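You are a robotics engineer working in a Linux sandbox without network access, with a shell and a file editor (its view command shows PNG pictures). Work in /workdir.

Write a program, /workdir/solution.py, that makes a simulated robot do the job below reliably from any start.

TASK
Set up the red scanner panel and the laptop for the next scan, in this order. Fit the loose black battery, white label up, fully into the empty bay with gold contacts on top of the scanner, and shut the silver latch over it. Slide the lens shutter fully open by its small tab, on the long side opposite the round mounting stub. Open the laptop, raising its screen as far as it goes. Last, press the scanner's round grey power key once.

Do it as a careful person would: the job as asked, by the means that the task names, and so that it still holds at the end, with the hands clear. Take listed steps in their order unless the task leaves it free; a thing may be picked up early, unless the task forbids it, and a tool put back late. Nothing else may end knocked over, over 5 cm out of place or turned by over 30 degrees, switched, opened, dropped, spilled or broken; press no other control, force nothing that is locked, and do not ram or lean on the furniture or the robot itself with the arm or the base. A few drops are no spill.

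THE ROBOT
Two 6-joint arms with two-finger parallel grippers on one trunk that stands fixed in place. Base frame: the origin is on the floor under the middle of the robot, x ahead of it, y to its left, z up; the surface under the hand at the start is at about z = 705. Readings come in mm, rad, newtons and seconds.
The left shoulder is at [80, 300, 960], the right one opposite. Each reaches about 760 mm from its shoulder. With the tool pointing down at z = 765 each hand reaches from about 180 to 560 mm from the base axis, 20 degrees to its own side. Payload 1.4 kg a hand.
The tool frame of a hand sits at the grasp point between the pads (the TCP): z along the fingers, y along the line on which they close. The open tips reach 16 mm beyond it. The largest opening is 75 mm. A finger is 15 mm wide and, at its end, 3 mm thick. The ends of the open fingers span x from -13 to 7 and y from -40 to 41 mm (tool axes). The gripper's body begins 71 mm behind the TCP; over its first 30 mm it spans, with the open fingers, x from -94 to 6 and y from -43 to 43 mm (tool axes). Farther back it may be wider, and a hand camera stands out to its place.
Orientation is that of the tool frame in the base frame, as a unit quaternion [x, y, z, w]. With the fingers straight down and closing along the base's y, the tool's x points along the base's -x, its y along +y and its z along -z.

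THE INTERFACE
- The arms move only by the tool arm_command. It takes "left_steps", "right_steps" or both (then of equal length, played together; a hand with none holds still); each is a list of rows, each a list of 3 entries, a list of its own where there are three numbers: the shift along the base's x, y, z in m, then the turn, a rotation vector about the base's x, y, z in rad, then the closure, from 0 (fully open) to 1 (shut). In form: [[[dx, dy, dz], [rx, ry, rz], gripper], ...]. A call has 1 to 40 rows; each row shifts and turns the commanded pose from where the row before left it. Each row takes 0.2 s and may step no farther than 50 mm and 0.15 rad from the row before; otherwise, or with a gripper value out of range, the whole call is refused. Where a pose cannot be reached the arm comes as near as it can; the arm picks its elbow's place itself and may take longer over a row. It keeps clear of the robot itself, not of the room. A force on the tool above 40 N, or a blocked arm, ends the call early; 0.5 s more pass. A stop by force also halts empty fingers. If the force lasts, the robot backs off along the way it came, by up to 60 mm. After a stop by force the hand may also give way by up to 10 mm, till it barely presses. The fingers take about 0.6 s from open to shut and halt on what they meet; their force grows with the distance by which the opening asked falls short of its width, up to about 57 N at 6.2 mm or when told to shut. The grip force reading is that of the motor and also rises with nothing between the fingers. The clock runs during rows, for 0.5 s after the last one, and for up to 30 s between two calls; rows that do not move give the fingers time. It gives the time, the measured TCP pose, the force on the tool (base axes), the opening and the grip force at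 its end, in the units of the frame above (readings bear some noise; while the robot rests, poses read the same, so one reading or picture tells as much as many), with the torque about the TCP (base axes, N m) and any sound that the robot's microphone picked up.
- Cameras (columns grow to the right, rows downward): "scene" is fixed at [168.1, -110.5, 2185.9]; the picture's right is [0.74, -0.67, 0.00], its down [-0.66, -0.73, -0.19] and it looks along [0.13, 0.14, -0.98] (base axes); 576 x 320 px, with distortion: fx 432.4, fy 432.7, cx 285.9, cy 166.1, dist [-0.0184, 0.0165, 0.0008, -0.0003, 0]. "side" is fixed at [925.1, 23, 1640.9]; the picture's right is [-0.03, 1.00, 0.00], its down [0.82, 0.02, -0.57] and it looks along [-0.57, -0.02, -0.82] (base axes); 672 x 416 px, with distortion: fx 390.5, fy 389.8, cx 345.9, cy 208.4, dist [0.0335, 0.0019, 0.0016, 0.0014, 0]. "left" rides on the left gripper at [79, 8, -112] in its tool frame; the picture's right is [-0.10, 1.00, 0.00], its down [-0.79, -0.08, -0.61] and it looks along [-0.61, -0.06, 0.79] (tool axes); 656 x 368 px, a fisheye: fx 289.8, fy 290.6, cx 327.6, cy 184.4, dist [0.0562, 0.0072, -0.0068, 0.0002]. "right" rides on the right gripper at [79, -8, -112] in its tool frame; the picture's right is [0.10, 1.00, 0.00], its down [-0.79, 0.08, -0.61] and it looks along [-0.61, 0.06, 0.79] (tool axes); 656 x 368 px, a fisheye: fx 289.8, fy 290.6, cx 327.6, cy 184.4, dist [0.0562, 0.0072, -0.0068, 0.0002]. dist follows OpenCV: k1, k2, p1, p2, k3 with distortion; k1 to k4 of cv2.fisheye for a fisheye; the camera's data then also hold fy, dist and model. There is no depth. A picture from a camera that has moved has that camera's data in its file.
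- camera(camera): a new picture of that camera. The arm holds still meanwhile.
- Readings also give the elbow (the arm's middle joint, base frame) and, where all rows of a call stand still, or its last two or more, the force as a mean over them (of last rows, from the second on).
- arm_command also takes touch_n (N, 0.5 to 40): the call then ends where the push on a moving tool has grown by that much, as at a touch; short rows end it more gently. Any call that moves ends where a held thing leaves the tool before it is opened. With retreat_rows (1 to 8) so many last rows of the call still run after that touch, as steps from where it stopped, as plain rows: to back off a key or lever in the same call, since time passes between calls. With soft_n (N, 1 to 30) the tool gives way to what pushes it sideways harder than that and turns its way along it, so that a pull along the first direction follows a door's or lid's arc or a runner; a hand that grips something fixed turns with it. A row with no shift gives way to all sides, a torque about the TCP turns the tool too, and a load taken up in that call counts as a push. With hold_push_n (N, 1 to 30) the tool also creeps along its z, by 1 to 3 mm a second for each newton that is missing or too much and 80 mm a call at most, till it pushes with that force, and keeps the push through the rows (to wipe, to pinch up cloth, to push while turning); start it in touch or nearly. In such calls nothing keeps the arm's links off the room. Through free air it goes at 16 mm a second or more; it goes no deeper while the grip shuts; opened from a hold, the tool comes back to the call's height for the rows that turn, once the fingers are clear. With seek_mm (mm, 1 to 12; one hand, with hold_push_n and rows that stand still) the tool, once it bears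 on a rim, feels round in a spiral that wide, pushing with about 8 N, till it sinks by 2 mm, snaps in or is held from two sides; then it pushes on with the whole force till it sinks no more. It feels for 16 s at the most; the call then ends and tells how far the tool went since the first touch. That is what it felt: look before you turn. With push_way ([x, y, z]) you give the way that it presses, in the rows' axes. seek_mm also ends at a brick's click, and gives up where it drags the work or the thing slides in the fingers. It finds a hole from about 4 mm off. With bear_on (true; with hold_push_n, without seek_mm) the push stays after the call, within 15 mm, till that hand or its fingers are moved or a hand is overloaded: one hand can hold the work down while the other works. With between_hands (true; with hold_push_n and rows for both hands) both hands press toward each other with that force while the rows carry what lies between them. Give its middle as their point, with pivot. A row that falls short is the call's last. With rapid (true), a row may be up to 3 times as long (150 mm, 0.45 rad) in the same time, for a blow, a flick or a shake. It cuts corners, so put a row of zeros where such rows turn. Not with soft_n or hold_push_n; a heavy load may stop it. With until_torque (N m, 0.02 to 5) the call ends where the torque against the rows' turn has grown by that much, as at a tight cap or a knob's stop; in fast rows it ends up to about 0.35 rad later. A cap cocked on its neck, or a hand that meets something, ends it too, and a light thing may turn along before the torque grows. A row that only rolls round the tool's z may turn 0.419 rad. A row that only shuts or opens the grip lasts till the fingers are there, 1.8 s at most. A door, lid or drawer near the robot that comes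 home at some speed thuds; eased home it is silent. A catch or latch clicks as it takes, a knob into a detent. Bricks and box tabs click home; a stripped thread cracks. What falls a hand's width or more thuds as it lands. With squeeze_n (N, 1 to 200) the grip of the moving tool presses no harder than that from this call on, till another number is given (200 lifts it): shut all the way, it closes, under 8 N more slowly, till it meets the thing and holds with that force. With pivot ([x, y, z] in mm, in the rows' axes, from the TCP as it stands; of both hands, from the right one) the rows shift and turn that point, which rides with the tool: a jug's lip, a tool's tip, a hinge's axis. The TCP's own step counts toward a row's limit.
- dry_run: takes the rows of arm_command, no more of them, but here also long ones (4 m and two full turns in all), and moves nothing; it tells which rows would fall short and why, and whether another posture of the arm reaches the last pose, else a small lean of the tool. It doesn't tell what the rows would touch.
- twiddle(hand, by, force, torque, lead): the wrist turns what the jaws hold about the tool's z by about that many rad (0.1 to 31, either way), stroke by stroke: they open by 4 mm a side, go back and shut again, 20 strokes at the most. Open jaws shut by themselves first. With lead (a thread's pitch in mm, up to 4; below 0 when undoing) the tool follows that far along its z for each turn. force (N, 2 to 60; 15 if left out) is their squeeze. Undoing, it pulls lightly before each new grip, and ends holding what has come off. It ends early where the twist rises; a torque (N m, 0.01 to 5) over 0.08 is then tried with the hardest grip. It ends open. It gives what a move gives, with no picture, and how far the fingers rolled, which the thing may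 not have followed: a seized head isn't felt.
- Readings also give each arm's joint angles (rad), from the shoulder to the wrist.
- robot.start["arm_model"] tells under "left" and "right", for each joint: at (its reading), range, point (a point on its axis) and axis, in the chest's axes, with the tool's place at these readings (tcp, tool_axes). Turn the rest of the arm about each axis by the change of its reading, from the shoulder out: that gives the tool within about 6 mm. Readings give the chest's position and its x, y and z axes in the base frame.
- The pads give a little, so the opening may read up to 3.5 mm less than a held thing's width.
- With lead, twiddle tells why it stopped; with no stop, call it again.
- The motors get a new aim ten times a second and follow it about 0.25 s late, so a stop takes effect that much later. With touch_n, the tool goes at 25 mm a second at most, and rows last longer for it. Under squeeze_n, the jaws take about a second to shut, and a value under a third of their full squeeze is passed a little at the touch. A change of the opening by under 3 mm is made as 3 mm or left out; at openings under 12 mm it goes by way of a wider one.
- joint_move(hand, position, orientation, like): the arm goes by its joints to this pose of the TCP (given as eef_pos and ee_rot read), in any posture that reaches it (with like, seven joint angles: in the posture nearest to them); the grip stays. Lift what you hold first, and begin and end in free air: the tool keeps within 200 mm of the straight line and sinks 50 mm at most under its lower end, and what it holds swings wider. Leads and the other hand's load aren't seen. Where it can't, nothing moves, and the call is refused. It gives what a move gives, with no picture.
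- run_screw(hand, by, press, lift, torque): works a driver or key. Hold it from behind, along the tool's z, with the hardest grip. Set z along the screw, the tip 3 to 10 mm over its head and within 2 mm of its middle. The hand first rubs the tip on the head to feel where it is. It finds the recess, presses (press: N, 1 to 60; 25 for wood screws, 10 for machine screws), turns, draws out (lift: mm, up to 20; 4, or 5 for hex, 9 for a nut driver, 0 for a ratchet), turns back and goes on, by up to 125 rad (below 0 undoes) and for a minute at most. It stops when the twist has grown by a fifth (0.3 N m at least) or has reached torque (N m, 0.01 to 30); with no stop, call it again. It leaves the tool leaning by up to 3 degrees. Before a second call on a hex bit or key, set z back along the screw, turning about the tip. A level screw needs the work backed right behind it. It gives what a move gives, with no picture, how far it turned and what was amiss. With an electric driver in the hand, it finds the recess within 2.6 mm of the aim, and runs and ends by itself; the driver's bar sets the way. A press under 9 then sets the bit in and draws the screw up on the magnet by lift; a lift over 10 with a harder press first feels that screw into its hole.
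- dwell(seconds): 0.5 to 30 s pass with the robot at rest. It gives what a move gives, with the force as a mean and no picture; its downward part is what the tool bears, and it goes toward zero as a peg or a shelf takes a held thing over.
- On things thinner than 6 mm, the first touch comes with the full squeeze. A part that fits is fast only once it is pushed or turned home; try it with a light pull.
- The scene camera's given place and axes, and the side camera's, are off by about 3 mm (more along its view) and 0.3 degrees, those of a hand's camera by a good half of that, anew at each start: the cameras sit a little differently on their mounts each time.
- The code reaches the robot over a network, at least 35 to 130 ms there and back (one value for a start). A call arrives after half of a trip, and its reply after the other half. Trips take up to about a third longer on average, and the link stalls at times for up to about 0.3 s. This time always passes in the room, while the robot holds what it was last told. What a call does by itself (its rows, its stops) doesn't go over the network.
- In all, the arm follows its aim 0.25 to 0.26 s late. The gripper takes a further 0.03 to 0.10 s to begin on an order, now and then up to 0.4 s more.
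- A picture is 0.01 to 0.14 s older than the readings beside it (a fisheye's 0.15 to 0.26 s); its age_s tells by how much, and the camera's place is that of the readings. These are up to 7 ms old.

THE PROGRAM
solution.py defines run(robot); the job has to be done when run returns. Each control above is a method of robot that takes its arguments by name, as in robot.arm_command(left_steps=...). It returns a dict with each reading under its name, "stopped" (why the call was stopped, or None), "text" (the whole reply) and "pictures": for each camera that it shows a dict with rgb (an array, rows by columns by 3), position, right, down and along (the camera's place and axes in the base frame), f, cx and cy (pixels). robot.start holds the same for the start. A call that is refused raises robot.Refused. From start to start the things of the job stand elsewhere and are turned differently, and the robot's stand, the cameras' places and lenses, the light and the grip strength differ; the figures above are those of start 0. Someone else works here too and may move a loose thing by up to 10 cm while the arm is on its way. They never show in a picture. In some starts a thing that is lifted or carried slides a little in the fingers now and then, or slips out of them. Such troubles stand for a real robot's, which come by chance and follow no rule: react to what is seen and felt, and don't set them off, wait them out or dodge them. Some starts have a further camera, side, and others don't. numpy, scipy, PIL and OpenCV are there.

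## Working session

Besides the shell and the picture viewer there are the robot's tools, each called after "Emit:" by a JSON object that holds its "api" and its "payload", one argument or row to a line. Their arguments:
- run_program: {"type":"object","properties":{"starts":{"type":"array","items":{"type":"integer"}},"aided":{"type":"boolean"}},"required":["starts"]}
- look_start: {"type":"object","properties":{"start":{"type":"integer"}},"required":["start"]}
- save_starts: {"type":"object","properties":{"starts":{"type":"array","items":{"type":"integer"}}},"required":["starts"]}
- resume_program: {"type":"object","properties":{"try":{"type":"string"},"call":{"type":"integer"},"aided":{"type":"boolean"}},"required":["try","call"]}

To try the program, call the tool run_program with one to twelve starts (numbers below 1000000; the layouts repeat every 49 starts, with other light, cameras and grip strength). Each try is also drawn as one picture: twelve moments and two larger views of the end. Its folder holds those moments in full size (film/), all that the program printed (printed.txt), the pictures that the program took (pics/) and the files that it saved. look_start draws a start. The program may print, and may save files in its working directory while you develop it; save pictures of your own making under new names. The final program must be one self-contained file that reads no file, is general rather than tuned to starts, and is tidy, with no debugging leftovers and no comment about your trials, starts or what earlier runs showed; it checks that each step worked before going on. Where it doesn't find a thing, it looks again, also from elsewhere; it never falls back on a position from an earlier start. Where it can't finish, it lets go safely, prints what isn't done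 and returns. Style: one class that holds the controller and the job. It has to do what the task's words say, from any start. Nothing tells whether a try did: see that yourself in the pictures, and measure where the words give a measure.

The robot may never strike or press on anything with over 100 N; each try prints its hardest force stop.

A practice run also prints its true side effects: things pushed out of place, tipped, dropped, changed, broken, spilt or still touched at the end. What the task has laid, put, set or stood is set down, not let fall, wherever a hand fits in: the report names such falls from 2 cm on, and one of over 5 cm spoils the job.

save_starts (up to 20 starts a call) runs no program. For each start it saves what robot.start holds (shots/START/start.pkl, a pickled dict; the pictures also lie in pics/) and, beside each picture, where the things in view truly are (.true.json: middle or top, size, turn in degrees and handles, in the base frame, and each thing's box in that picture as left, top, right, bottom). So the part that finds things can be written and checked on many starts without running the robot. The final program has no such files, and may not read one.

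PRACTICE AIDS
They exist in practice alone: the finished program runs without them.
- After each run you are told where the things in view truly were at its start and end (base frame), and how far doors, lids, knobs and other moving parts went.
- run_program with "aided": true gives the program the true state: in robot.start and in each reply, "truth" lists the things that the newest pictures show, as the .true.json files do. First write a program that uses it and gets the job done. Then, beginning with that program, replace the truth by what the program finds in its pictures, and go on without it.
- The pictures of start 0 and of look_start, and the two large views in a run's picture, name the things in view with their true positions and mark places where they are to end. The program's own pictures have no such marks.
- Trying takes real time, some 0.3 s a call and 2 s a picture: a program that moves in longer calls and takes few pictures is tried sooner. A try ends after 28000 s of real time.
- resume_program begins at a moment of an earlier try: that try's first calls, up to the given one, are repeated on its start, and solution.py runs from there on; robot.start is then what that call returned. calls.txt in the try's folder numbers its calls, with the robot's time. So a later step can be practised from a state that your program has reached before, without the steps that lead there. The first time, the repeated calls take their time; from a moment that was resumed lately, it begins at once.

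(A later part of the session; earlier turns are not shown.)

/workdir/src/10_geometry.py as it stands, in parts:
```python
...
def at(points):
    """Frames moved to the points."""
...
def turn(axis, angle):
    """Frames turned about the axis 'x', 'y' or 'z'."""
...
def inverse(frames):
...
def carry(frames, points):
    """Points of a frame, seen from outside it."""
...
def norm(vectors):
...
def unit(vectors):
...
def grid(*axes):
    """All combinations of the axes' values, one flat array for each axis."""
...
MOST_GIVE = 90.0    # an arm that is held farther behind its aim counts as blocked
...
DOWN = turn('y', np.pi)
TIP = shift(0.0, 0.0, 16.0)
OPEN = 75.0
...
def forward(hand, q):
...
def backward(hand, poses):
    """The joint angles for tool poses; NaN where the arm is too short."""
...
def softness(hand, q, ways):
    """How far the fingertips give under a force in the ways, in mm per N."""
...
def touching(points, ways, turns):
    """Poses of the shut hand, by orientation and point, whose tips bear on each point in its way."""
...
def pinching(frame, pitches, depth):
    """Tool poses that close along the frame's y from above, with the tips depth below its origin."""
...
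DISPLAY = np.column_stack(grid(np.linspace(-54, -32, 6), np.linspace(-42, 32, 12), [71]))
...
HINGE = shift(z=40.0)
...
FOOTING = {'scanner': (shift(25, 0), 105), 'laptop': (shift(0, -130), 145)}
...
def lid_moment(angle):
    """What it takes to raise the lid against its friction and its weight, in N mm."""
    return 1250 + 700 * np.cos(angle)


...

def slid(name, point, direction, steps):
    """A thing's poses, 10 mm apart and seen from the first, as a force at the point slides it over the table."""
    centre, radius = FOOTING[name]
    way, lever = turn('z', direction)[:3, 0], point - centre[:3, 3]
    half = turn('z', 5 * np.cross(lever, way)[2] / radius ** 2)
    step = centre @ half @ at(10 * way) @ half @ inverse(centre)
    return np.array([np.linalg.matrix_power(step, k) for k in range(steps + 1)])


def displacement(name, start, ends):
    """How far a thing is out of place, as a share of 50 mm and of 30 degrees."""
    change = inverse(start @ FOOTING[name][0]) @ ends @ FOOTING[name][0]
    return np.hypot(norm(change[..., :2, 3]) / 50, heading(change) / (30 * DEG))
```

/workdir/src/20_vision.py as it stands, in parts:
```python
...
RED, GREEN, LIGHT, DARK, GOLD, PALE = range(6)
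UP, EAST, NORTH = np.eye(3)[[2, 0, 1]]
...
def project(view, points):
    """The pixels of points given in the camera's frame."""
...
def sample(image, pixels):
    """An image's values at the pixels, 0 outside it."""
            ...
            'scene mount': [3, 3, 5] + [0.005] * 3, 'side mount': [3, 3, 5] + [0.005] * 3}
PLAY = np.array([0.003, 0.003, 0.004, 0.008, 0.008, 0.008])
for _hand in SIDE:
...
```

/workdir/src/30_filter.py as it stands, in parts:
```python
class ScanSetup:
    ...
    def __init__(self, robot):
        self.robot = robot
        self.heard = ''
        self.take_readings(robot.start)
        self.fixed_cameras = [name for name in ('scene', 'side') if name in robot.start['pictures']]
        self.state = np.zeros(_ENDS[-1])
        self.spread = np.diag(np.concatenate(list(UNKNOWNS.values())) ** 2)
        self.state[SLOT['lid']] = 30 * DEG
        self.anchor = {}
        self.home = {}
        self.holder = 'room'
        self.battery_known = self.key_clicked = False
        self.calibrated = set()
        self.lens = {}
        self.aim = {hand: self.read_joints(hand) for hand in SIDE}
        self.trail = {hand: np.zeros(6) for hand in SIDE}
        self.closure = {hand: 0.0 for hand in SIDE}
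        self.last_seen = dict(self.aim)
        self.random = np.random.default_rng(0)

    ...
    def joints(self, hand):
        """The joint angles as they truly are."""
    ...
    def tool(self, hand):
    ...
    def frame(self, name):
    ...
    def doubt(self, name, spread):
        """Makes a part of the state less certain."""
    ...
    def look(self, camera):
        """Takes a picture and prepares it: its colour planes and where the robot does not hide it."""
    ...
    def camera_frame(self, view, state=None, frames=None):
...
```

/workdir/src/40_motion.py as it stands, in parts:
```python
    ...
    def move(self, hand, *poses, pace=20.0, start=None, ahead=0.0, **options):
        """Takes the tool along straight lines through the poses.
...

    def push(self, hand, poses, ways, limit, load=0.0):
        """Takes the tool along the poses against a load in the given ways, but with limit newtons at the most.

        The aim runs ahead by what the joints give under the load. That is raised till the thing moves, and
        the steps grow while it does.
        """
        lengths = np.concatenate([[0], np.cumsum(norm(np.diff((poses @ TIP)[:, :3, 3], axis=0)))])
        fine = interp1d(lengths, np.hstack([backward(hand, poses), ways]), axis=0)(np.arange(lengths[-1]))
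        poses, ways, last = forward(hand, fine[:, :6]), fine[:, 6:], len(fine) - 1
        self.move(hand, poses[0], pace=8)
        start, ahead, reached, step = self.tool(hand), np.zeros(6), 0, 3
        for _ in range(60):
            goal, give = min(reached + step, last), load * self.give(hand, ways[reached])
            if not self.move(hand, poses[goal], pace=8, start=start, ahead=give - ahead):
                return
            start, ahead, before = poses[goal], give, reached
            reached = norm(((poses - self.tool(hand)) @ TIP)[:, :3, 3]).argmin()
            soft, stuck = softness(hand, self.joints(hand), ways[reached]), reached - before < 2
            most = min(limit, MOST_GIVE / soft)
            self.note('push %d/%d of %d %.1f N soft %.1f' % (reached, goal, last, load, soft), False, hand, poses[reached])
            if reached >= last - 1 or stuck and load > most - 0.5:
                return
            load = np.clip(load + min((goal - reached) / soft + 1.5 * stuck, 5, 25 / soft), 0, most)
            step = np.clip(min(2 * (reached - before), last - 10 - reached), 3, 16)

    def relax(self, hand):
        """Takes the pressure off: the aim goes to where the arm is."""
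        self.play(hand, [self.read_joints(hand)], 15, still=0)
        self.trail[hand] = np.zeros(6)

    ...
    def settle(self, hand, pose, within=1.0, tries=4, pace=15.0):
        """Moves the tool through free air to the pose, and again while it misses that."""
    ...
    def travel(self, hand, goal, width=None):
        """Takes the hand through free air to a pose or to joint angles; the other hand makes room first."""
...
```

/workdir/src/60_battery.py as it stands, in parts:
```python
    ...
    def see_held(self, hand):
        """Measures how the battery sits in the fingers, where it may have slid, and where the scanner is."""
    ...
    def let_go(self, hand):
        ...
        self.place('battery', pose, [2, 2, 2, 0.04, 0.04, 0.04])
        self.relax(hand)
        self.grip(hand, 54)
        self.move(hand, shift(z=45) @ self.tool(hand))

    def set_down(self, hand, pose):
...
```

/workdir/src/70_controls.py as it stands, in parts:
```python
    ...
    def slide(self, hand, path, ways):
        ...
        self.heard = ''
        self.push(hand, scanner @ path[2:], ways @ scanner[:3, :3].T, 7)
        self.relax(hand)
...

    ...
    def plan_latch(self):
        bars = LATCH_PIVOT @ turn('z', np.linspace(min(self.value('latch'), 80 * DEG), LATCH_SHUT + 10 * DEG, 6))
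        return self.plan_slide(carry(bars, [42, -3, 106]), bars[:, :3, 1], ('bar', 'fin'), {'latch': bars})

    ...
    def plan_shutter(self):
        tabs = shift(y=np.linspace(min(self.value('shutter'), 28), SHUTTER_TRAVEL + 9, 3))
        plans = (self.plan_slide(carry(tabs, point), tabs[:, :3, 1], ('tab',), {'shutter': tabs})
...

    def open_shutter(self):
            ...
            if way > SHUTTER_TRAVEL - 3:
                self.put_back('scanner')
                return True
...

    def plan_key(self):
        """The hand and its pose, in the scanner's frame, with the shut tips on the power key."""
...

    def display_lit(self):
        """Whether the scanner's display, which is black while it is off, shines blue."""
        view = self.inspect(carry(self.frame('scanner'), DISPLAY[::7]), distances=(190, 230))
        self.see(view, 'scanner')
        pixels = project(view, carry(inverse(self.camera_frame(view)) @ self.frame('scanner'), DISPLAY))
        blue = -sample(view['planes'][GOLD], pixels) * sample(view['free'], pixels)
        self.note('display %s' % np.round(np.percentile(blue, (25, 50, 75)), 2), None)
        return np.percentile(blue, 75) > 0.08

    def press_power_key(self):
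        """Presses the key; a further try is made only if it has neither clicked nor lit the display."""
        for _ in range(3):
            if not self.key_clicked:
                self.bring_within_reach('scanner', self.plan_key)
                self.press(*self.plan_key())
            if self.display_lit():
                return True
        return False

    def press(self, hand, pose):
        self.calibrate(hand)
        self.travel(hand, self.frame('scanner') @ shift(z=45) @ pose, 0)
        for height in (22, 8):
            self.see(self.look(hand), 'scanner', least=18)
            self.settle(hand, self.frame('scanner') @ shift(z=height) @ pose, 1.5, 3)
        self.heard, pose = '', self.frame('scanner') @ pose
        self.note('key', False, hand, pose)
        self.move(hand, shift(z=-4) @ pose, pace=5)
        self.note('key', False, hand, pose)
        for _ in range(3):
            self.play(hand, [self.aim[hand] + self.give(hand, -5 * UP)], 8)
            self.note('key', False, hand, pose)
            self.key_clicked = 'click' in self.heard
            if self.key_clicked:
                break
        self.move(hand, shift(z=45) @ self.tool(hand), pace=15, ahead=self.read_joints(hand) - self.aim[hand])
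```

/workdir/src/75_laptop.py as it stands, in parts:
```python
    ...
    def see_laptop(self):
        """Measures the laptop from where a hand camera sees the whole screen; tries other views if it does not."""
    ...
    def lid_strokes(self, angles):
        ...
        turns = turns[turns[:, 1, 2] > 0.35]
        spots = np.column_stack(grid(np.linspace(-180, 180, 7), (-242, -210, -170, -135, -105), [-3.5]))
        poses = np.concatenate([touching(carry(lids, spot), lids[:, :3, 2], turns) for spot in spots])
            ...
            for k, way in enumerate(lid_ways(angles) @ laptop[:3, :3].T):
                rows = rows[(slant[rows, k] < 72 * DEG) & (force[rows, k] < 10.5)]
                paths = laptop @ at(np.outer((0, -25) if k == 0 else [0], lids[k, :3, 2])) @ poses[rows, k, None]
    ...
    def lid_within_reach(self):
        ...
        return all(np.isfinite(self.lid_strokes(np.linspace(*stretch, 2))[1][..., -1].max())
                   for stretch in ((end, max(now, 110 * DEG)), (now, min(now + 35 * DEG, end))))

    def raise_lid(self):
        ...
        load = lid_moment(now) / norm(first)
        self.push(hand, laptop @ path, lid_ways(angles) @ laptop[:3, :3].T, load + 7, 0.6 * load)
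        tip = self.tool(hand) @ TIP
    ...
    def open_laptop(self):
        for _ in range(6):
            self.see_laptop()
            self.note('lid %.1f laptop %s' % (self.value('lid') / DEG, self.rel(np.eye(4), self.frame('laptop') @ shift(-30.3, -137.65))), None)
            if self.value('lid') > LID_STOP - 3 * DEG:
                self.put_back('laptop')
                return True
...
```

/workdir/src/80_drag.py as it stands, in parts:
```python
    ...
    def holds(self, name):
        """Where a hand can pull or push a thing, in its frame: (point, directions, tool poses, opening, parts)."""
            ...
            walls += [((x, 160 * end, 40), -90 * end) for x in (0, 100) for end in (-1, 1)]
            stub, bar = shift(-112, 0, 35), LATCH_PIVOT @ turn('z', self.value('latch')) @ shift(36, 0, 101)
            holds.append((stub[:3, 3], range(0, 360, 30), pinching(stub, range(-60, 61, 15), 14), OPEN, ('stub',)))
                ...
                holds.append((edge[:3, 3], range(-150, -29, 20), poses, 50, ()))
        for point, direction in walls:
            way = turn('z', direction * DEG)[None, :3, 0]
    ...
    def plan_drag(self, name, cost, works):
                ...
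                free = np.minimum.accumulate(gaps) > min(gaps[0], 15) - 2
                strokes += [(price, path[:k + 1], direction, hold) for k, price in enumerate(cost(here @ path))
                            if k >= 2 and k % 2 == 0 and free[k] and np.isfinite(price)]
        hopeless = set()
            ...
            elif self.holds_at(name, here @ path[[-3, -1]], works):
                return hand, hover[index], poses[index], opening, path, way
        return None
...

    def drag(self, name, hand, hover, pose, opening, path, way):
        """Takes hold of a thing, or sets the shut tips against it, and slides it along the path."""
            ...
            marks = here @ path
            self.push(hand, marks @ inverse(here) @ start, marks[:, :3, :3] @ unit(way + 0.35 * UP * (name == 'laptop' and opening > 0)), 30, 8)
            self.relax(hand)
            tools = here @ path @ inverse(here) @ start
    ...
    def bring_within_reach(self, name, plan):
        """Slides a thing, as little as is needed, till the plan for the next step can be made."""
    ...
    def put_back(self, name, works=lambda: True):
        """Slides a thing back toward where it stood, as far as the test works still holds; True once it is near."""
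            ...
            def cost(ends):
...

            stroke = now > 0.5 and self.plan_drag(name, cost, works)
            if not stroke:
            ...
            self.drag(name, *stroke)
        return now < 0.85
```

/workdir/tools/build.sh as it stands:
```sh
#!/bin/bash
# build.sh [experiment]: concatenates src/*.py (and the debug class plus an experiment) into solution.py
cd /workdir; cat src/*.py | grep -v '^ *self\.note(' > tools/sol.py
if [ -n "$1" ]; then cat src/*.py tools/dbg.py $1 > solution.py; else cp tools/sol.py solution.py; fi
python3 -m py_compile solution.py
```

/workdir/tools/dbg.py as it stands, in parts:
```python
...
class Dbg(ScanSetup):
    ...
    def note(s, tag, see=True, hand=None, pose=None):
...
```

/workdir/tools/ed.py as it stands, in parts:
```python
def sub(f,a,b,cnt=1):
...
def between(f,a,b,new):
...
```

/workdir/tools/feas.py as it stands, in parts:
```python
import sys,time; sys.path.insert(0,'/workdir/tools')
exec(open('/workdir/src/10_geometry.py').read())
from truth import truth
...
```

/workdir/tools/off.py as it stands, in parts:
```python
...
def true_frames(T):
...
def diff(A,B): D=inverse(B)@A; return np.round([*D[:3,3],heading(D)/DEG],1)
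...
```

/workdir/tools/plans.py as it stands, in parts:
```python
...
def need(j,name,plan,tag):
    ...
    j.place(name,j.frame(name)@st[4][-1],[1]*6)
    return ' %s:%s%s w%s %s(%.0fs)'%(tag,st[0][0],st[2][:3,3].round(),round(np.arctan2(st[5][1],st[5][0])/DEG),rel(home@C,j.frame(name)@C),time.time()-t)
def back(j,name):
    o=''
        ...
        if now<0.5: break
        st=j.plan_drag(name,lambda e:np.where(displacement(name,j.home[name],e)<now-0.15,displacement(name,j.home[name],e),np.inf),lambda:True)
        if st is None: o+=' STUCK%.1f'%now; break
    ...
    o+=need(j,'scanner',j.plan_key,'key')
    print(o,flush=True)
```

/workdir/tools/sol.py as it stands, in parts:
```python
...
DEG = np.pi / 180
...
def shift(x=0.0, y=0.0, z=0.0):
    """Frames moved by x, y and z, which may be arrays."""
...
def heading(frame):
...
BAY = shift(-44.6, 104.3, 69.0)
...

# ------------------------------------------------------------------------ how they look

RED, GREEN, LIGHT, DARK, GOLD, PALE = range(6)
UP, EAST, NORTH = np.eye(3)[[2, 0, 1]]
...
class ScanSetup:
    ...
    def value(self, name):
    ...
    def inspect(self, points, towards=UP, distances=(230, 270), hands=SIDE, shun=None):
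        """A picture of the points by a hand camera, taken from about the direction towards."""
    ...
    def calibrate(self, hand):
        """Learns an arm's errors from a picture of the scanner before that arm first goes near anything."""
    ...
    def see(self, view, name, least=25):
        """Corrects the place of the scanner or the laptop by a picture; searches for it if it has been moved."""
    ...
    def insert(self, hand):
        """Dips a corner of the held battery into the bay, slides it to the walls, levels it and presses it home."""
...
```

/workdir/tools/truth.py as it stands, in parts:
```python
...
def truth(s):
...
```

View /workdir/runs/019_start36/film.png

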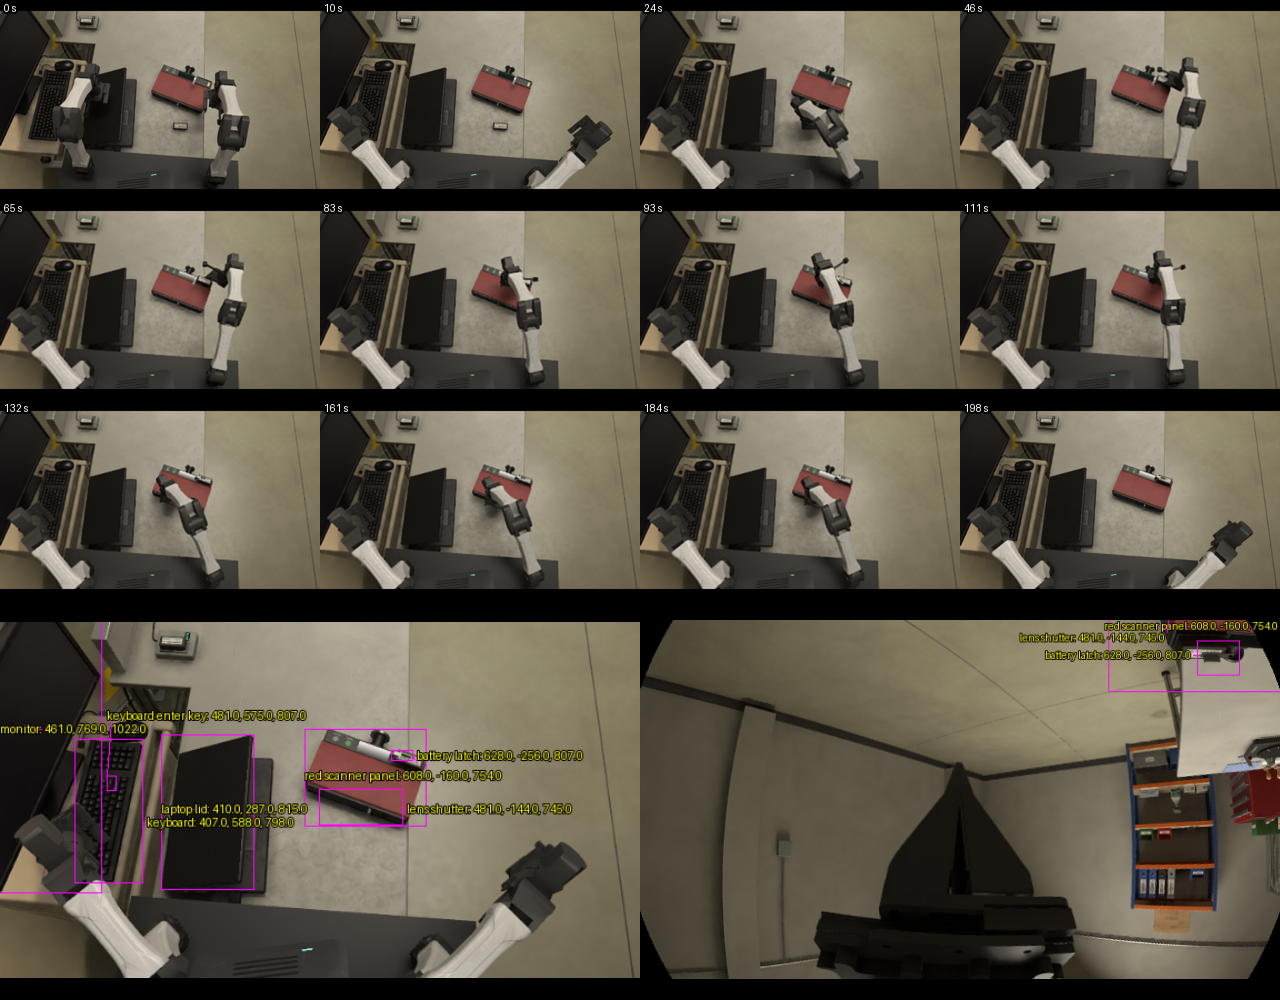

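```bash
cd /workdir; tools/py <<'E'
for s in range(49):
    F=true_frames(s); T=truth(s) if False else None
    sc=F['scanner']; la=F['laptop']@shift(-30.3,-137.65); b=F['battery']
    print(s,'sc',np.round([*sc[:2,3],heading(sc)/DEG]),'bay',np.round((sc@BAY)[:2,3]),'lap',np.round([*la[:2,3],heading(la)/DEG]),'bat',np.round([*b[:2,3],heading(b)/DEG]))
E
```

```text
0 sc [337. -48. -78.] bay [430.  17.] lap [714. 168. -87.] bat [300. 200. -90.]
1 sc [ 310. -102.  108.] bay [ 225. -177.] lap [714. 168. -87.] bat [300. 200. -90.]
2 sc [ 351. -140.   96.] bay [ 252. -195.] lap [714. 218. -87.] bat [300. 250. -90.]
3 sc [323. -22. 147.] bay [ 304. -134.] lap [ 765. -173. -132.] bat [ 495.  141. -135.]
4 sc [ 346.  -79. -169.] bay [ 410. -173.] lap [664. 218. -87.] bat [250. 250. -90.]
5 sc [ 298. -113.    1.] bay [252.  -9.] lap [664. 168. -87.] bat [250. 200. -90.]
6 sc [ 336. -163.   25.] bay [251. -87.] lap [714. 118. -87.] bat [300. 150. -90.]
7 sc [ 321. -169.   -9.] bay [293. -59.] lap [664. 168. -87.] bat [250. 200. -90.]
8 sc [ 630. -183.   77.] bay [ 518. -203.] lap [382. 264.   3.] bat [ 350. -150.    0.]
9 sc [ 360. -159.  179.] bay [ 403. -264.] lap [714. 168. -87.] bat [300. 200. -90.]
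10 sc [375.   6.   0.] bay [330. 110.] lap [714. 168. -87.] bat [300. 200. -90.]
11 sc [ 299. -149.  -26.] bay [305. -36.] lap [664. 118. -87.] bat [250. 150. -90.]
12 sc [322. -55.  28.] bay [234.  16.] lap [714. 218. -87.] bat [300. 250. -90.]
13 sc [ 345. -104.  118.] bay [ 274. -192.] lap [714. 168. -87.] bat [300. 200. -90.]
14 sc [ 427.  122. -136.] bay [532.  78.] lap [527. 553. -42.] bat [212. 283. -45.]
15 sc [286. -70. -21.] bay [282.  43.] lap [714. 168. -87.] bat [300. 200. -90.]
16 sc [355. -22. 110.] bay [ 272. -100.] lap [714. 168. -87.] bat [300. 200. -90.]
17 sc [ 613. -125.  178.] bay [ 654. -231.] lap [382. 264.   3.] bat [ 350. -150.    0.]
18 sc [ 711. -145. -162.] bay [ 786. -230.] lap [482. 264.   3.] bat [ 450. -150.    0.]
19 sc [404. 114.  91.] bay [300.  68.] lap [527. 553. -42.] bat [212. 283. -45.]
20 sc [ 371. -200.  157.] bay [ 371. -313.] lap [714. 168. -87.] bat [300. 200. -90.]
21 sc [348. -18.  90.] bay [244. -63.] lap [714. 168. -87.] bat [300. 200. -90.]
22 sc [299. -51. -22.] bay [297.  62.] lap [714. 268. -87.] bat [300. 300. -90.]
23 sc [ 328. -100.  -34.] bay [349.  11.] lap [714. 168. -87.] bat [300. 200. -90.]
24 sc [481.  19. 121.] bay [415. -73.] lap [527. 553. -42.] bat [212. 283. -45.]
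25 sc [349. -71.  91.] bay [ 245. -117.] lap [714. 168. -87.] bat [300. 200. -90.]
26 sc [ 341.  -87. -140.] bay [ 442. -138.] lap [714. 168. -87.] bat [300. 200. -90.]
27 sc [ 668. -145.   12.] bay [603. -52.] lap [482. 264.   3.] bat [ 450. -150.    0.]
28 sc [ 312. -233.   -5.] bay [ 277. -125.] lap [714. 118. -87.] bat [300. 150. -90.]
29 sc [ 701. -149.  164.] bay [ 715. -262.] lap [482. 264.   3.] bat [ 450. -150.    0.]
30 sc [ 399.   76. -111.] bay [512.  80.] lap [527. 553. -42.] bat [212. 283. -45.]
31 sc [ 339. -122. -163.] bay [ 412. -209.] lap [714. 168. -87.] bat [300. 200. -90.]
32 sc [ 436.  154. -150.] bay [527.  86.] lap [527. 624. -42.] bat [212. 354. -45.]
33 sc [438.  97.  97.] bay [340.  40.] lap [527. 553. -42.] bat [212. 283. -45.]
34 sc [ 608. -133. -135.] bay [ 713. -175.] lap [382. 264.   3.] bat [ 350. -150.    0.]
35 sc [301. -31. -15.] bay [285.  81.] lap [714. 168. -87.] bat [300. 200. -90.]
36 sc [ 603. -156.  162.] bay [ 613. -269.] lap [382. 264.   3.] bat [ 350. -150.    0.]
37 sc [351. -87. 147.] bay [ 332. -199.] lap [714. 218. -87.] bat [300. 250. -90.]
38 sc [373. -55. -12.] bay [351.  56.] lap [714. 168. -87.] bat [300. 200. -90.]
39 sc [462.  59. 103.] bay [370.  -8.] lap [527. 553. -42.] bat [212. 283. -45.]
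40 sc [364. -96.  29.] bay [274. -26.] lap [714. 168. -87.] bat [300. 200. -90.]
41 sc [308. -55.  -4.] bay [271.  52.] lap [664. 168. -87.] bat [250. 200. -90.]
42 sc [ 304. -135.   -5.] bay [269. -27.] lap [714. 118. -87.] bat [300. 150. -90.]
43 sc [293. -74. -24.] bay [295.  39.] lap [664. 168. -87.] bat [250. 200. -90.]
44 sc [325. -85. -24.] bay [327.  28.] lap [714. 118. -87.] bat [300. 150. -90.]
45 sc [330. -34. -78.] bay [423.  31.] lap [714. 268. -87.] bat [300. 300. -90.]
46 sc [ 355.  -90. -172.] bay [ 414. -187.] lap [714. 168. -87.] bat [300. 200. -90.]
47 sc [ 727. -144. -179.] bay [ 773. -248.] lap [482. 264.   3.] bat [ 450. -150.    0.]
48 sc [ 311. -105.  -98.] bay [420. -75.] lap [714. 168. -87.] bat [300. 200. -90.]
```

```bash
cd /workdir
python3 - <<'E'
import sys; sys.path.insert(0,'/workdir/tools')
from ed import sub, between
import inspect, ed; print(inspect.getsource(ed))
E
```

```text
def sub(f,a,b,cnt=1):
    f='/workdir/src/'+f; s=open(f).read(); assert a in s,(f,a); open(f,'w').write(s.replace(a,b) if cnt==0 else s.replace(a,b,cnt))
def between(f,a,b,new):
    f='/workdir/src/'+f; s=open(f).read(); i=s.index(a); k=s.index(b,i) if b else len(s); open(f,'w').write(s[:i]+new+s[k:])
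```

```bash
cd /workdir; python3 - <<'E'
import sys; sys.path.insert(0,'/workdir/tools')
from ed import sub, between
between('40_motion.py','    def push(self','    def relax','''    def push(self, hand, poses, ways, limit, load=0.0, beyond=0, level=False):
        """Takes the tool along the poses, and beyond, against a load in the given ways of limit newtons at most.

        The aim runs ahead by what the joints give under the load. That is raised till the thing moves, and
        the steps grow while it does. With level, the tips are also held to the height of their path.
        """
        lengths = np.concatenate([[0], np.cumsum(norm(np.diff((poses @ TIP)[:, :3, 3], axis=0)))])
        course = interp1d(lengths, np.hstack([backward(hand, poses), ways]), axis=0, fill_value='extrapolate')
        fine = course(np.arange(lengths[-1] + beyond))
        poses, ways, last = forward(hand, fine[:, :6]), fine[:, 6:], len(fine) - 1
        self.move(hand, poses[0], pace=8)
        start, ahead, reached, step, weight, stops = self.tool(hand), np.zeros(6), 0, 3, 0.0, 0
        for _ in range(60):
            goal, give = min(reached + step, last), self.give(hand, load * ways[reached] - weight * UP)
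            moved = self.move(hand, poses[goal], pace=8 if load < 13 else 5, start=start, ahead=give - ahead)
            start, ahead, before = poses[goal], give, reached
            errors = ((self.tool(hand) - poses) @ TIP)[:, :3, 3]
            reached = norm(errors).argmin()
            soft, soft_up = softness(hand, self.joints(hand), np.array([ways[reached], UP]))
            most, stuck, stops = min(limit, MOST_GIVE / soft), reached - before < 2, stops + (not moved)
            self.note('push %d/%d of %d %.1f N soft %.1f w %.1f' % (reached, goal, last, load, soft, weight), False, hand, poses[reached])
            if reached >= last - 1 or moved and stuck and load > most - 0.5 or stops > 3:
                return
            if moved:
                load = np.clip(load + min((goal - reached) / soft + 1.5 * stuck, 5, 25 / soft), 0, most)
                step = np.clip(min(2 * (reached - before), last - 10 - reached), 3, 16)
                weight = np.clip(weight + 0.6 * level * errors[reached, 2] / soft_up, -5, 5)
            else:
                start, ahead, load, step = self.tool(hand), np.zeros(6), 0.8 * load, 3

''')
sub('10_geometry.py','1250 + 700 * np.cos(angle)','1500 + 1100 * np.maximum(np.cos(angle), 0)')
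sub('75_laptop.py','force[rows, k] < 10.5','force[rows, k] < 12')
sub('75_laptop.py','load + 7, 0.6 * load','load + 5, 0.5 * load')
sub('70_controls.py','ways @ scanner[:3, :3].T, 7)','ways @ scanner[:3, :3].T, 6, beyond=7, level=True)')
sub('70_controls.py','LATCH_SHUT + 10 * DEG, 6','LATCH_SHUT + 2 * DEG, 6')
sub('70_controls.py','SHUTTER_TRAVEL + 9, 3','SHUTTER_TRAVEL + 2, 3')
sub('70_controls.py','''        self.relax(hand)
        back = at(-8''','''        self.relax(hand)
        self.doubt('scanner', NUDGED)
        back = at(-8''')
sub('60_battery.py','''            self.relax(hand)
            self.see_held(hand)
            self.note('end', False)''','''            self.relax(hand)
            self.doubt('scanner', NUDGED)
            self.see_held(hand)
            self.note('end', False)''')
sub('20_vision.py','PLAY = np.array(','NUDGED = [1.5, 1.5, 1, 0.012, 0.012, 0.01]    # how far a push may have shifted or tipped the scanner\nPLAY = np.array(')
between('70_controls.py','    def display_lit',None,'''    def display_lit(self):
        """Whether the scanner's display, which is black while it is off, shines blue; a second view confirms a no."""
        eye = None
        for _ in range(2):
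            view = self.inspect(carry(self.frame('scanner'), DISPLAY[::7]), distances=(190, 230), shun=eye)
            eye = self.camera_frame(view)[:3, 3]
            self.see(view, 'scanner')
            pixels = project(view, carry(inverse(self.camera_frame(view)) @ self.frame('scanner'), DISPLAY))
            blue = -sample(view['planes'][GOLD], pixels) * sample(view['free'], pixels)
            self.note('display %s' % np.round(np.percentile(blue, (25, 50, 75)), 2), None)
            if np.percentile(blue, 40) > 0.045:
                return True
        return False

    def press_power_key(self):
        """Presses the key; a further try is made only while the display is seen to stay dark."""
        for _ in range(3):
            if self.key_touched and self.display_lit():
                return True
            self.bring_within_reach('scanner', self.plan_key)
            self.press(*self.plan_key())
        return self.display_lit()

    def press(self, hand, pose):
        """Taps the key, deeper each time till it clicks; down and up go in one call, as a long press switches off."""
        self.calibrate(hand)
        self.travel(hand, self.frame('scanner') @ shift(z=45) @ pose, 0)
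        for height in (22, 8):
            self.see(self.look(hand), 'scanner', least=18)
            self.settle(hand, self.frame('scanner') @ shift(z=height) @ pose, 1.5, 3)
        self.heard, self.key_touched, pose = '', True, self.frame('scanner') @ pose
        self.note('key', False, hand, pose)
        for depth in (8, 14, 20):
            if 'click' not in self.heard:
                self.move(hand, shift(z=-depth) @ pose, shift(z=10) @ pose, pace=7)
                self.note('key', False, hand, pose)
        self.move(hand, shift(z=45) @ pose)
''')
sub('30_filter.py','self.key_clicked','self.key_touched')
sub('30_filter.py','        self.home = {}\n','        self.home = {}\n        self.useless = []\n')
# drags
sub('80_drag.py','''                strokes += [(price, path[:k + 1], direction, hold) for k, price in enumerate(cost(here @ path))
''','''                prices = cost(here @ path) + 0.5 * self.useless.count(tuple(hold[0]))
                strokes += [(price, path[:k + 1], direction, hold) for k, price in enumerate(prices)
''')
sub('80_drag.py','return hand, hover[index], poses[index], opening, path, way','return hand, point, hover[index], poses[index], opening, path, way')
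sub('80_drag.py','def drag(self, name, hand, hover,','def drag(self, name, hand, point, hover,')
sub('80_drag.py','''            self.push(hand, marks @ inverse(here) @ start, marks[:, :3, :3] @ unit(way + 0.35 * UP * (name == 'laptop' and opening > 0)), 30, 8)
''','''            ways = marks[:, :3, :3] @ unit(way + 0.35 * UP * (name == 'laptop' and opening > 0))
            self.push(hand, marks @ inverse(here) @ start, ways, 30, 8, level=not opening)
''')
sub('80_drag.py','''            self.see_laptop()
        self.note(''','''            self.see_laptop()
        if displacement(name, here, self.frame(name)) < 0.15:
            self.useless.append(tuple(point))
        self.note(''')
sub('80_drag.py','stroke = now > 0.5 and','stroke = now > 0.65 and')
sub('80_drag.py','return now < 0.85','return now < 0.9')
E
sed -i 's/st\[4\]/st[5]/g; s/st\[2\]/st[3]/g; s/st\[5\]\[1\],st\[5\]\[0\]/st[6][1],st[6][0]/; s/now<0.5/now<0.65/' tools/plans.py; grep -n "st\[" tools/plans.py; tools/build.sh; cd tools; (timeout 550 python3 plans.py $(seq 0 2 48) > /tmp/p0 2>&1 &  timeout 550 python3 plans.py $(seq 1 2 47) > /tmp/p1 2>&1; wait); sort -n /tmp/p0 /tmp/p1
```

```text
16:    j.place(name,j.frame(name)@st[5][-1],[1]*6)
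17:    return ' %s:%s%s w%s %s(%.0fs)'%(tag,st[0][0],st[3][:3,3].round(),round(np.arctan2(st[6][1],st[6][0])/DEG),rel(home@C,j.frame(name)@C),time.time()-t)
26:        j.place(name,j.frame(name)@st[5][-1],[1]*6); o+=' back:%s%s->%.1f'%(st[0][0],st[3][:3,3].round(),displacement(name,j.home[name],j.frame(name)))
 0 lid:l[-160. -219.  169.] w-90 [ 13. -58.  26.](3s) back:r[ -87. -298.   31.]->0.7 back:l[-167. -300.   27.]->0.5
 1 lid:l[-160. -219.  169.] w-90 [ 13. -58.  26.](4s) back:l[-173. -300.   27.]->0.1
 2 lid:l[-160. -219.  169.] w-90 [ 13. -58.  26.](4s) back:l[-167. -300.   27.]->0.1
 3
 4 lid:l[-160. -219.  169.] w-110 [ -9. -39.  13.](3s) back:l[ -82. -300.   27.]->0.3
 5 lid:l[ -80. -219.  169.] w-70 [ 17. -36.  12.](2s) back:l[ -88. -300.   27.]->0.3
 6 lid:l[-160. -219.  169.] w-110 [-11. -59.  20.](4s) back:l[-173. -300.   27.]->0.1
 7 lid:l[ -80. -219.  169.] w-70 [ 17. -36.  12.](3s) back:l[ -82. -300.   27.]->0.1
 8
 9 lid:l[-160. -219.  169.] w-90 [ 13. -58.  26.](4s) back:l[-173. -300.   27.]->0.1
10 lid:NONE(2s)
11 lid:l[ -80. -219.  169.] w-90 [  3. -40.   9.](2s) back:l[ -88. -300.   27.]->0.0
12 lid:l[-160. -219.  169.] w-90 [ 13. -58.  26.](4s) back:l[ -79. -298.   31.]->0.4
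13 lid:l[-160. -219.  169.] w-90 [ 13. -58.  26.](3s) back:l[-173. -300.   27.]->0.1
14
15 lid:l[-160. -219.  169.] w-90 [ 13. -58.  26.](4s) back:r[  91. -296.   31.]->1.2 back:l[-164. -298.   31.]->0.8 back:l[-219. -269.   27.]->0.6
16 lid:l[-160. -219.  169.] w-130 [-43. -67.  14.](2s) back:l[-167. -300.   27.]->1.1 back:l[-219. -269.   27.]->0.4
17 bay:r[103. 176.  47.] w-75 [  2. -40. -24.](13s) back:r[138. 145.  52.]->0.7 STUCK0.7
18 bay:NONE(10s)
19
20 lid:l[-160. -219.  169.] w-90 [ 13. -58.  26.](4s) back:l[-167. -300.   27.]->0.1
21 lid:NONE(3s)
22 lid:l[-160. -219.  169.] w-90 [ 13. -58.  26.](3s) back:l[-167. -300.   27.]->0.1
23 lid:l[-160. -219.  169.] w-90 [ 13. -58.  26.](3s) back:r[  91. -296.   31.]->1.2 back:l[-161. -296.   31.]->0.7 STUCK0.7
24
25 lid:l[-160. -219.  169.] w-90 [ 13. -58.  26.](3s) back:l[-173. -300.   27.]->0.1
26 lid:l[-160. -219.  169.] w-90 [ 13. -58.  26.](4s) back:r[ -87. -298.   31.]->0.7 back:l[-167. -300.   27.]->0.5
27 tab:NONE(1s)
28 lid:l[-160. -219.  169.] w-110 [-11. -59.  20.](3s) back:l[-173. -300.   27.]->0.1
29 bay:r[103. 176.  47.] w-90 [-12. -58. -23.](10s) back:l[138. 145.  52.]->1.2 STUCK1.2 key:NONE(1s)
30
31 lid:l[-160. -219.  169.] w-90 [ 13. -58.  26.](4s) back:l[-173. -300.   27.]->0.1
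32
33
34 bay:NONE(33s)
35 lid:l[-160. -219.  169.] w-90 [ 13. -58.  26.](3s) back:r[  91. -296.   31.]->1.2 STUCK1.2
36
37 lid:l[-160. -219.  169.] w-90 [ 13. -58.  26.](3s) back:l[-173. -300.   27.]->0.3
38 lid:NONE(3s)
39
40 lid:l[-160. -219.  169.] w-90 [ 13. -58.  26.](3s) STUCK1.5
41 lid:l[ -80. -219.  169.] w-70 [ 17. -36.  12.](2s) back:r[ 219. -259.   31.]->0.7 back:l[-167. -300.   27.]->0.3
42 lid:l[-160. -219.  169.] w-110 [-11. -59.  20.](3s) back:l[-173. -300.   27.]->0.1
43 lid:l[ -80. -219.  169.] w-70 [ 17. -36.  12.](2s) back:r[  -6. -296.   31.]->0.6
44 lid:l[-160. -219.  169.] w-110 [-11. -59.  20.](3s) STUCK1.4
45 lid:l[-160. -219.  169.] w-90 [ 13. -58.  26.](3s) back:l[-167. -300.   27.]->0.1
46 lid:l[-160. -219.  169.] w-90 [ 13. -58.  26.](3s) back:l[ -79. -298.   31.]->0.4
47 bay:NONE(7s)
48 lid:l[-160. -219.  169.] w-90 [ 13. -58.  26.](3s) back:l[-173. -300.   27.]->0.1
```

```bash
cd /workdir; python3 - <<'E'
import sys; sys.path.insert(0,'/workdir/tools')
from ed import sub, between
sub('10_geometry.py','1500 + 1100 * np.maximum(np.cos(angle), 0)','np.maximum(1400 + 1250 * np.cos(angle), 900)')
between('10_geometry.py','def slid(','\n\n# ------------------------------------------------------------------------ how','''def slid(name, point, direction, steps):
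    """A thing's poses, seen from the first, as a force at the point slides it over the table, 10 mm at a time."""
    centre, radius = FOOTING[name]
    way = turn('z', direction)[:3, 0]
    lever = np.cross(point - centre[:3, 3], way)[2] / radius
    advance = 10 / (1 + lever ** 2)
    half = turn('z', advance * lever / radius / 2)
    step = centre @ half @ at(advance * way) @ half @ inverse(centre)
    return np.array([np.linalg.matrix_power(step, k) for k in range(steps + 1)])


def displacement(name, start, ends):
    """How far a thing is out of place, as a share of 50 mm or of 30 degrees."""
    change = inverse(start @ FOOTING[name][0]) @ ends @ FOOTING[name][0]
    return ((norm(change[..., :2, 3]) / 50) ** 4 + (heading(change) / (30 * DEG)) ** 4) ** 0.25
''')
sub('75_laptop.py',"spots = np.column_stack(grid(np.linspace(-180, 180, 7), (-242, -210, -170, -135, -105), [-3.5]))",
 "spots = np.column_stack(grid(np.linspace(-186, 186, 7), (-242, -210, -170, -135, -110, -88), [-3.5]))")
sub('75_laptop.py',"((end, max(now, 110 * DEG)), (now, min(now + 35 * DEG, end)))","((end, max(now, 115 * DEG)), (now, min(now + 15 * DEG, end)))")
between('80_drag.py',"            stub, bar =","        for point, direction in walls",'''            stub, tab = shift(-112, 0, 35), np.array([126, 11 + self.value('shutter'), 38])
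            holds.append((stub[:3, 3], range(0, 360, 30), pinching(stub, range(-60, 61, 15), 14), OPEN, ('stub',)))
            if self.value('shutter') < 5:
                pitch, flip = grid(np.arange(15, 76, 15) * DEG, (0, np.pi))
                poses = touching(tab, -EAST[None], turn('y', pitch) @ turn('z', flip) @ DOWN)[:, 0]
                holds.append((tab, (0, -12, -24, -36), poses, 32, ('tab', 'scanner')))
        else:
            walls = [((x, -284, 20), 90) for x in range(-180, 181, 60)] + [((-204, -260, 20), 0)]
            walls += [((204, y, 20), 180) for y in (-255, -140, -30)]
            swivel, flip = grid(np.arange(-45, 46, 15) * DEG, (0, np.pi))
            for x in (-182, -120, 0, 120, 182) * (self.value('lid') < 45 * DEG).item():
                edge = HINGE @ turn('x', -self.value('lid')) @ shift(x, -254, 2.5)
                poses = edge @ turn('z', swivel) @ turn('x', -np.pi / 2) @ turn('z', flip)
                holds.append((edge[:3, 3], range(-135, -44, 15), poses, 50, ()))
''')
sub('80_drag.py','if k >= 2 and k % 2 == 0 and free[k]','if k >= 2 and free[k]')
sub('80_drag.py','now > 0.65','now > 0.72')
sub('70_controls.py',"self.put_back('scanner')","self.put_back('scanner', self.plan_key)")
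E
sed -i 's/now<0.65/now<0.72/; s/def back(j,name):/def back(j,name,works=lambda:True):/; s/np.inf),lambda:True)/np.inf),works)/; s/o+=back(j,.scanner.)/o+=back(j,"scanner",j.plan_key)/; s/    print(o,flush=True)/    o+=back(j,"scanner"); print(o,flush=True)/' tools/plans.py
cat > tools/allplans <<'E'
#!/bin/bash
cd /workdir; tools/build.sh; cd tools; A=(${@:-$(seq 0 48)}); a=(); b=(); for i in ${!A[@]}; do if ((i%2)); then a+=(${A[i]}); else b+=(${A[i]}); fi; done
export OMP_NUM_THREADS=1 OPENBLAS_NUM_THREADS=1
(timeout 560 python3 plans.py ${a[@]} > /tmp/p0 2>&1 &  timeout 560 python3 plans.py ${b[@]} > /tmp/p1 2>&1; wait); sort -n /tmp/p0 /tmp/p1 | sed 's/\.\([] ]\)/\1/g; s/  */ /g'
E
chmod +x tools/allplans; tools/allplans
```

```text
 0 lid:l[ -80 -219 169] w-90 [ 7 -59 13](3s) back:l[-167 -300 27]->0.4
 1 lid:l[ -80 -219 169] w-90 [ 7 -59 13](3s) back:l[-167 -300 27]->0.4
 2 lid:l[ -80 -219 169] w-70 [ 29 -52 17](3s) back:l[ -82 -300 27]->0.2
 3
 4 lid:l[ 0 -219 169] w-70 [ 15 -37 3](2s) back:r[ 2 -299 31]->0.3
 5 lid:l[ 0 -219 169] w-90 [ -0 -40 0](2s) back:r[ 2 -299 31]->0.0
 6 lid:l[ -80 -219 169] w-90 [ 7 -59 13](3s) back:l[ -92 -300 27]->0.0
 7 lid:l[ 0 -219 169] w-90 [ -0 -40 0](2s) back:l[ 3 -300 27]->0.0
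 8
 9 lid:l[ -80 -219 169] w-90 [ 7 -59 13](3s) back:l[ -88 -300 27]->0.0
10 lid:NONE(2s)
11 lid:r[ 0 -219 169] w-70 [ 15 -37 3](2s) back:r[ -2 -298 31]->0.1
12 lid:l[ -80 -219 169] w-70 [ 29 -52 17](3s) back:l[ 6 -298 31]->0.4
13 lid:l[ -80 -219 169] w-90 [ 7 -59 13](3s) back:l[-167 -300 27]->0.4
14
15 lid:l[ -80 -219 169] w-90 [ 7 -59 13](3s) back:l[-167 -300 27]->0.4
16 lid:l[ -80 -219 169] w-90 [ 7 -59 13](2s) STUCK1.3
17 bay:r[103 176 47] w-75 [ 2 -40 -24](11s) back:r[138 145 52]->0.7
18 bay:NONE(10s)
19
20 lid:l[ -80 -219 169] w-90 [ 7 -59 13](3s) back:l[ -88 -300 27]->0.0
21 lid:NONE(3s)
22 lid:l[-160 -219 169] w-110 [-11 -59 20](3s) back:l[-167 -300 27]->0.4
23 lid:l[ -80 -219 169] w-90 [ 7 -59 13](3s) back:l[-167 -300 27]->0.4
24
25 lid:l[ -80 -219 169] w-90 [ 7 -59 13](2s) back:l[ -88 -300 27]->0.3
26 lid:l[ -80 -219 169] w-90 [ 7 -59 13](4s) back:l[ -79 -296 31]->0.0
27 tab:NONE(1s)
28 lid:l[ -80 -219 169] w-90 [ 7 -59 13](4s) back:l[ -88 -300 27]->0.0
29 bay:r[103 176 47] w-90 [-12 -58 -23](9s) STUCK1.4 key:NONE(1s) back:l[138 145 52]->1.2 STUCK1.2
30
31 lid:l[ -80 -219 169] w-90 [ 7 -59 13](3s) back:l[ -88 -300 27]->0.0
32
33
34 bay:NONE(31s)
35 lid:l[ -80 -219 169] w-90 [ 7 -59 13](3s) STUCK1.3
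36
37 lid:l[ -80 -219 169] w-70 [ 29 -52 17](3s) STUCK1.3
38 lid:NONE(2s)
39
40 lid:l[ -80 -219 169] w-90 [ 7 -59 13](3s) back:l[-167 -300 27]->0.4
41 lid:l[ 0 -219 169] w-90 [ -0 -40 0](1s) back:l[-176 -296 31]->0.5
42 lid:l[ -80 -219 169] w-90 [ 7 -59 13](3s) back:l[ -92 -300 27]->0.0
43 lid:l[ 0 -219 169] w-90 [ -0 -40 0](2s) back:r[ 2 -299 31]->0.0
44 lid:l[ -80 -219 169] w-90 [ 7 -59 13](3s) back:l[-173 -300 27]->0.4
45 lid:l[-160 -219 169] w-110 [-11 -59 20](3s) back:l[-167 -300 27]->0.4
46 lid:l[ -80 -219 169] w-90 [ 7 -59 13](3s) back:l[-167 -300 27]->0.4
47 bay:NONE(7s)
48 lid:l[ -80 -219 169] w-90 [ 7 -59 13](3s) back:l[ -88 -300 27]->0.0Traceback (most recent call last):
  File "<stdin>", line 4, in <module>
  File "/workdir/tools/ed.py", line 4, in between
    f='/workdir/src/'+f; s=open(f).read(); i=s.index(a); k=s.index(b,i) if b else len(s); open(f,'w').write(s[:i]+new+s[k:])
                                                           ~~~~~~~^^^^^
ValueError: substring not found
```

```bash
cd /workdir; tail -5 src/10_geometry.py; python3 - <<'E'
import sys; sys.path.insert(0,'/workdir/tools')
from ed import sub, between
between('10_geometry.py','def slid(',None,'''def slid(name, point, direction, steps):
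    """A thing's poses, seen from the first, as a force at the point slides it over the table, 10 mm at a time."""
    centre, radius = FOOTING[name]
    way = turn('z', direction)[:3, 0]
    lever = np.cross(point - centre[:3, 3], way)[2] / radius
    advance = 10 / (1 + lever ** 2)
    half = turn('z', advance * lever / radius / 2)
    step = centre @ half @ at(advance * way) @ half @ inverse(centre)
    return np.array([np.linalg.matrix_power(step, k) for k in range(steps + 1)])


def displacement(name, start, ends):
    """How far a thing is out of place, as a share of 50 mm or of 30 degrees."""
    change = inverse(start @ FOOTING[name][0]) @ ends @ FOOTING[name][0]
    return ((norm(change[..., :2, 3]) / 50) ** 4 + (heading(change) / (30 * DEG)) ** 4) ** 0.25
''')
sub('75_laptop.py',"spots = np.column_stack(grid(np.linspace(-180, 180, 7), (-242, -210, -170, -135, -105), [-3.5]))",
 "spots = np.column_stack(grid(np.linspace(-186, 186, 7), (-242, -210, -170, -135, -110, -88), [-3.5]))")
sub('75_laptop.py',"((end, max(now, 110 * DEG)), (now, min(now + 35 * DEG, end)))","((end, max(now, 115 * DEG)), (now, min(now + 15 * DEG, end)))")
between('80_drag.py',"            stub, bar =","        for point, direction in walls",'''            stub, tab = shift(-112, 0, 35), np.array([126, 11 + self.value('shutter'), 38])
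            holds.append((stub[:3, 3], range(0, 360, 30), pinching(stub, range(-60, 61, 15), 14), OPEN, ('stub',)))
            if self.value('shutter') < 5:
                pitch, flip = grid(np.arange(15, 76, 15) * DEG, (0, np.pi))
                poses = touching(tab, -EAST[None], turn('y', pitch) @ turn('z', flip) @ DOWN)[:, 0]
                holds.append((tab, (0, -12, -24, -36), poses, 32, ('tab', 'scanner')))
        else:
            walls = [((x, -284, 20), 90) for x in range(-180, 181, 60)] + [((-204, -260, 20), 0)]
            walls += [((204, y, 20), 180) for y in (-255, -140, -30)]
            swivel, flip = grid(np.arange(-45, 46, 15) * DEG, (0, np.pi))
            for x in (-182, -120, 0, 120, 182) if self.value('lid') < 45 * DEG else ():
                edge = HINGE @ turn('x', -self.value('lid')) @ shift(x, -254, 2.5)
                poses = edge @ turn('z', swivel) @ turn('x', -np.pi / 2) @ turn('z', flip)
                holds.append((edge[:3, 3], range(-135, -44, 15), poses, 50, ()))
''')
sub('80_drag.py','if k >= 2 and k % 2 == 0 and free[k]','if k >= 2 and free[k]')
sub('80_drag.py','now > 0.65','now > 0.72')
sub('70_controls.py',"self.put_back('scanner')","self.put_back('scanner', self.plan_key)")
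E
tools/allplans
```

```text
def displacement(name, start, ends):
    """How far a thing is out of place, as a share of 50 mm and of 30 degrees."""
    change = inverse(start @ FOOTING[name][0]) @ ends @ FOOTING[name][0]
    return np.hypot(norm(change[..., :2, 3]) / 50, heading(change) / (30 * DEG))
 0 lid:l[-182 -219 169] w-75 [ 11 -26 15](5s)
 1 lid:l[-182 -219 169] w-75 [ 11 -26 15](6s)
 2 lid:l[-182 -219 169] w-60 [ 19 -24 17](6s)
 3
 4 lid:l[-182 -219 169] w-60 [ 8 -11 7](2s)
 5 lid:l[-182 -219 169] w-60 [ 6 -9 6](1s)
 6 lid:l[-182 -219 169] w-75 [ 11 -26 15](6s)
 7 lid:l[-182 -219 169] w-60 [ 6 -9 6](1s)
 8
 9 lid:l[-182 -219 169] w-75 [ 11 -26 15](6s)
10 lid:l[-182 -219 169] w-75 [ 11 -26 15](4s)
11 lid:l[-182 -219 169] w-60 [ 6 -9 6](1s)
12 lid:l[-182 -219 169] w-60 [ 19 -24 17](7s)
13 lid:l[-182 -219 169] w-75 [ 11 -26 15](6s)
14
15 lid:l[-182 -219 169] w-75 [ 11 -26 15](6s)
16 lid:l[-182 -219 169] w-75 [ 11 -26 15](4s)
17 bay:r[103 176 47] w-75 [ 3 -27 -16](27s)
18 bay:NONE(40s)
19
20 lid:l[-182 -219 169] w-75 [ 11 -26 15](7s)
21 lid:l[-182 -219 169] w-75 [ 11 -26 15](5s)
22 lid:l[-182 -219 169] w-90 [ 5 -34 17](8s) back:l[-177 -300 27]->0.0
23 lid:l[-182 -219 169] w-75 [ 11 -26 15](6s)
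24
25 lid:l[-182 -219 169] w-75 [ 11 -26 15](6s)
26 lid:l[-182 -219 169] w-75 [ 11 -26 15](7s)
27 tab:NONE(6s)
28 lid:l[-182 -219 169] w-75 [ 11 -26 15](7s)
29 bay:r[103 176 47] w-75 [ 3 -32 -19](23s) STUCK0.8 key:r[138 145 52] w165 [-63 -27 40](4s) STUCK1.6
30
31 lid:l[-182 -219 169] w-75 [ 11 -26 15](8s)
32
33
34 bay:NONE(126s)
35 lid:l[-182 -219 169] w-75 [ 11 -26 15](6s)
36
37 lid:l[-182 -219 169] w-60 [ 19 -24 17](7s)
38 lid:l[-182 -219 169] w-75 [ 11 -26 15](6s)
39
40 lid:l[-182 -219 169] w-75 [ 11 -26 15](7s)
41 lid:l[-182 -219 169] w-60 [ 6 -9 6](1s)
42 lid:l[-182 -219 169] w-75 [ 11 -26 15](8s)
43 lid:l[-182 -219 169] w-60 [ 6 -9 6](1s)
44 lid:l[-182 -219 169] w-75 [ 11 -26 15](7s)
45 lid:l[-182 -219 169] w-90 [ 5 -34 17](9s) back:l[-177 -300 27]->0.0
46 lid:l[-182 -219 169] w-75 [ 11 -26 15](8s)
47 bay:NONE(36s)
48 lid:l[-182 -219 169] w-75 [ 11 -26 15](9s)
```

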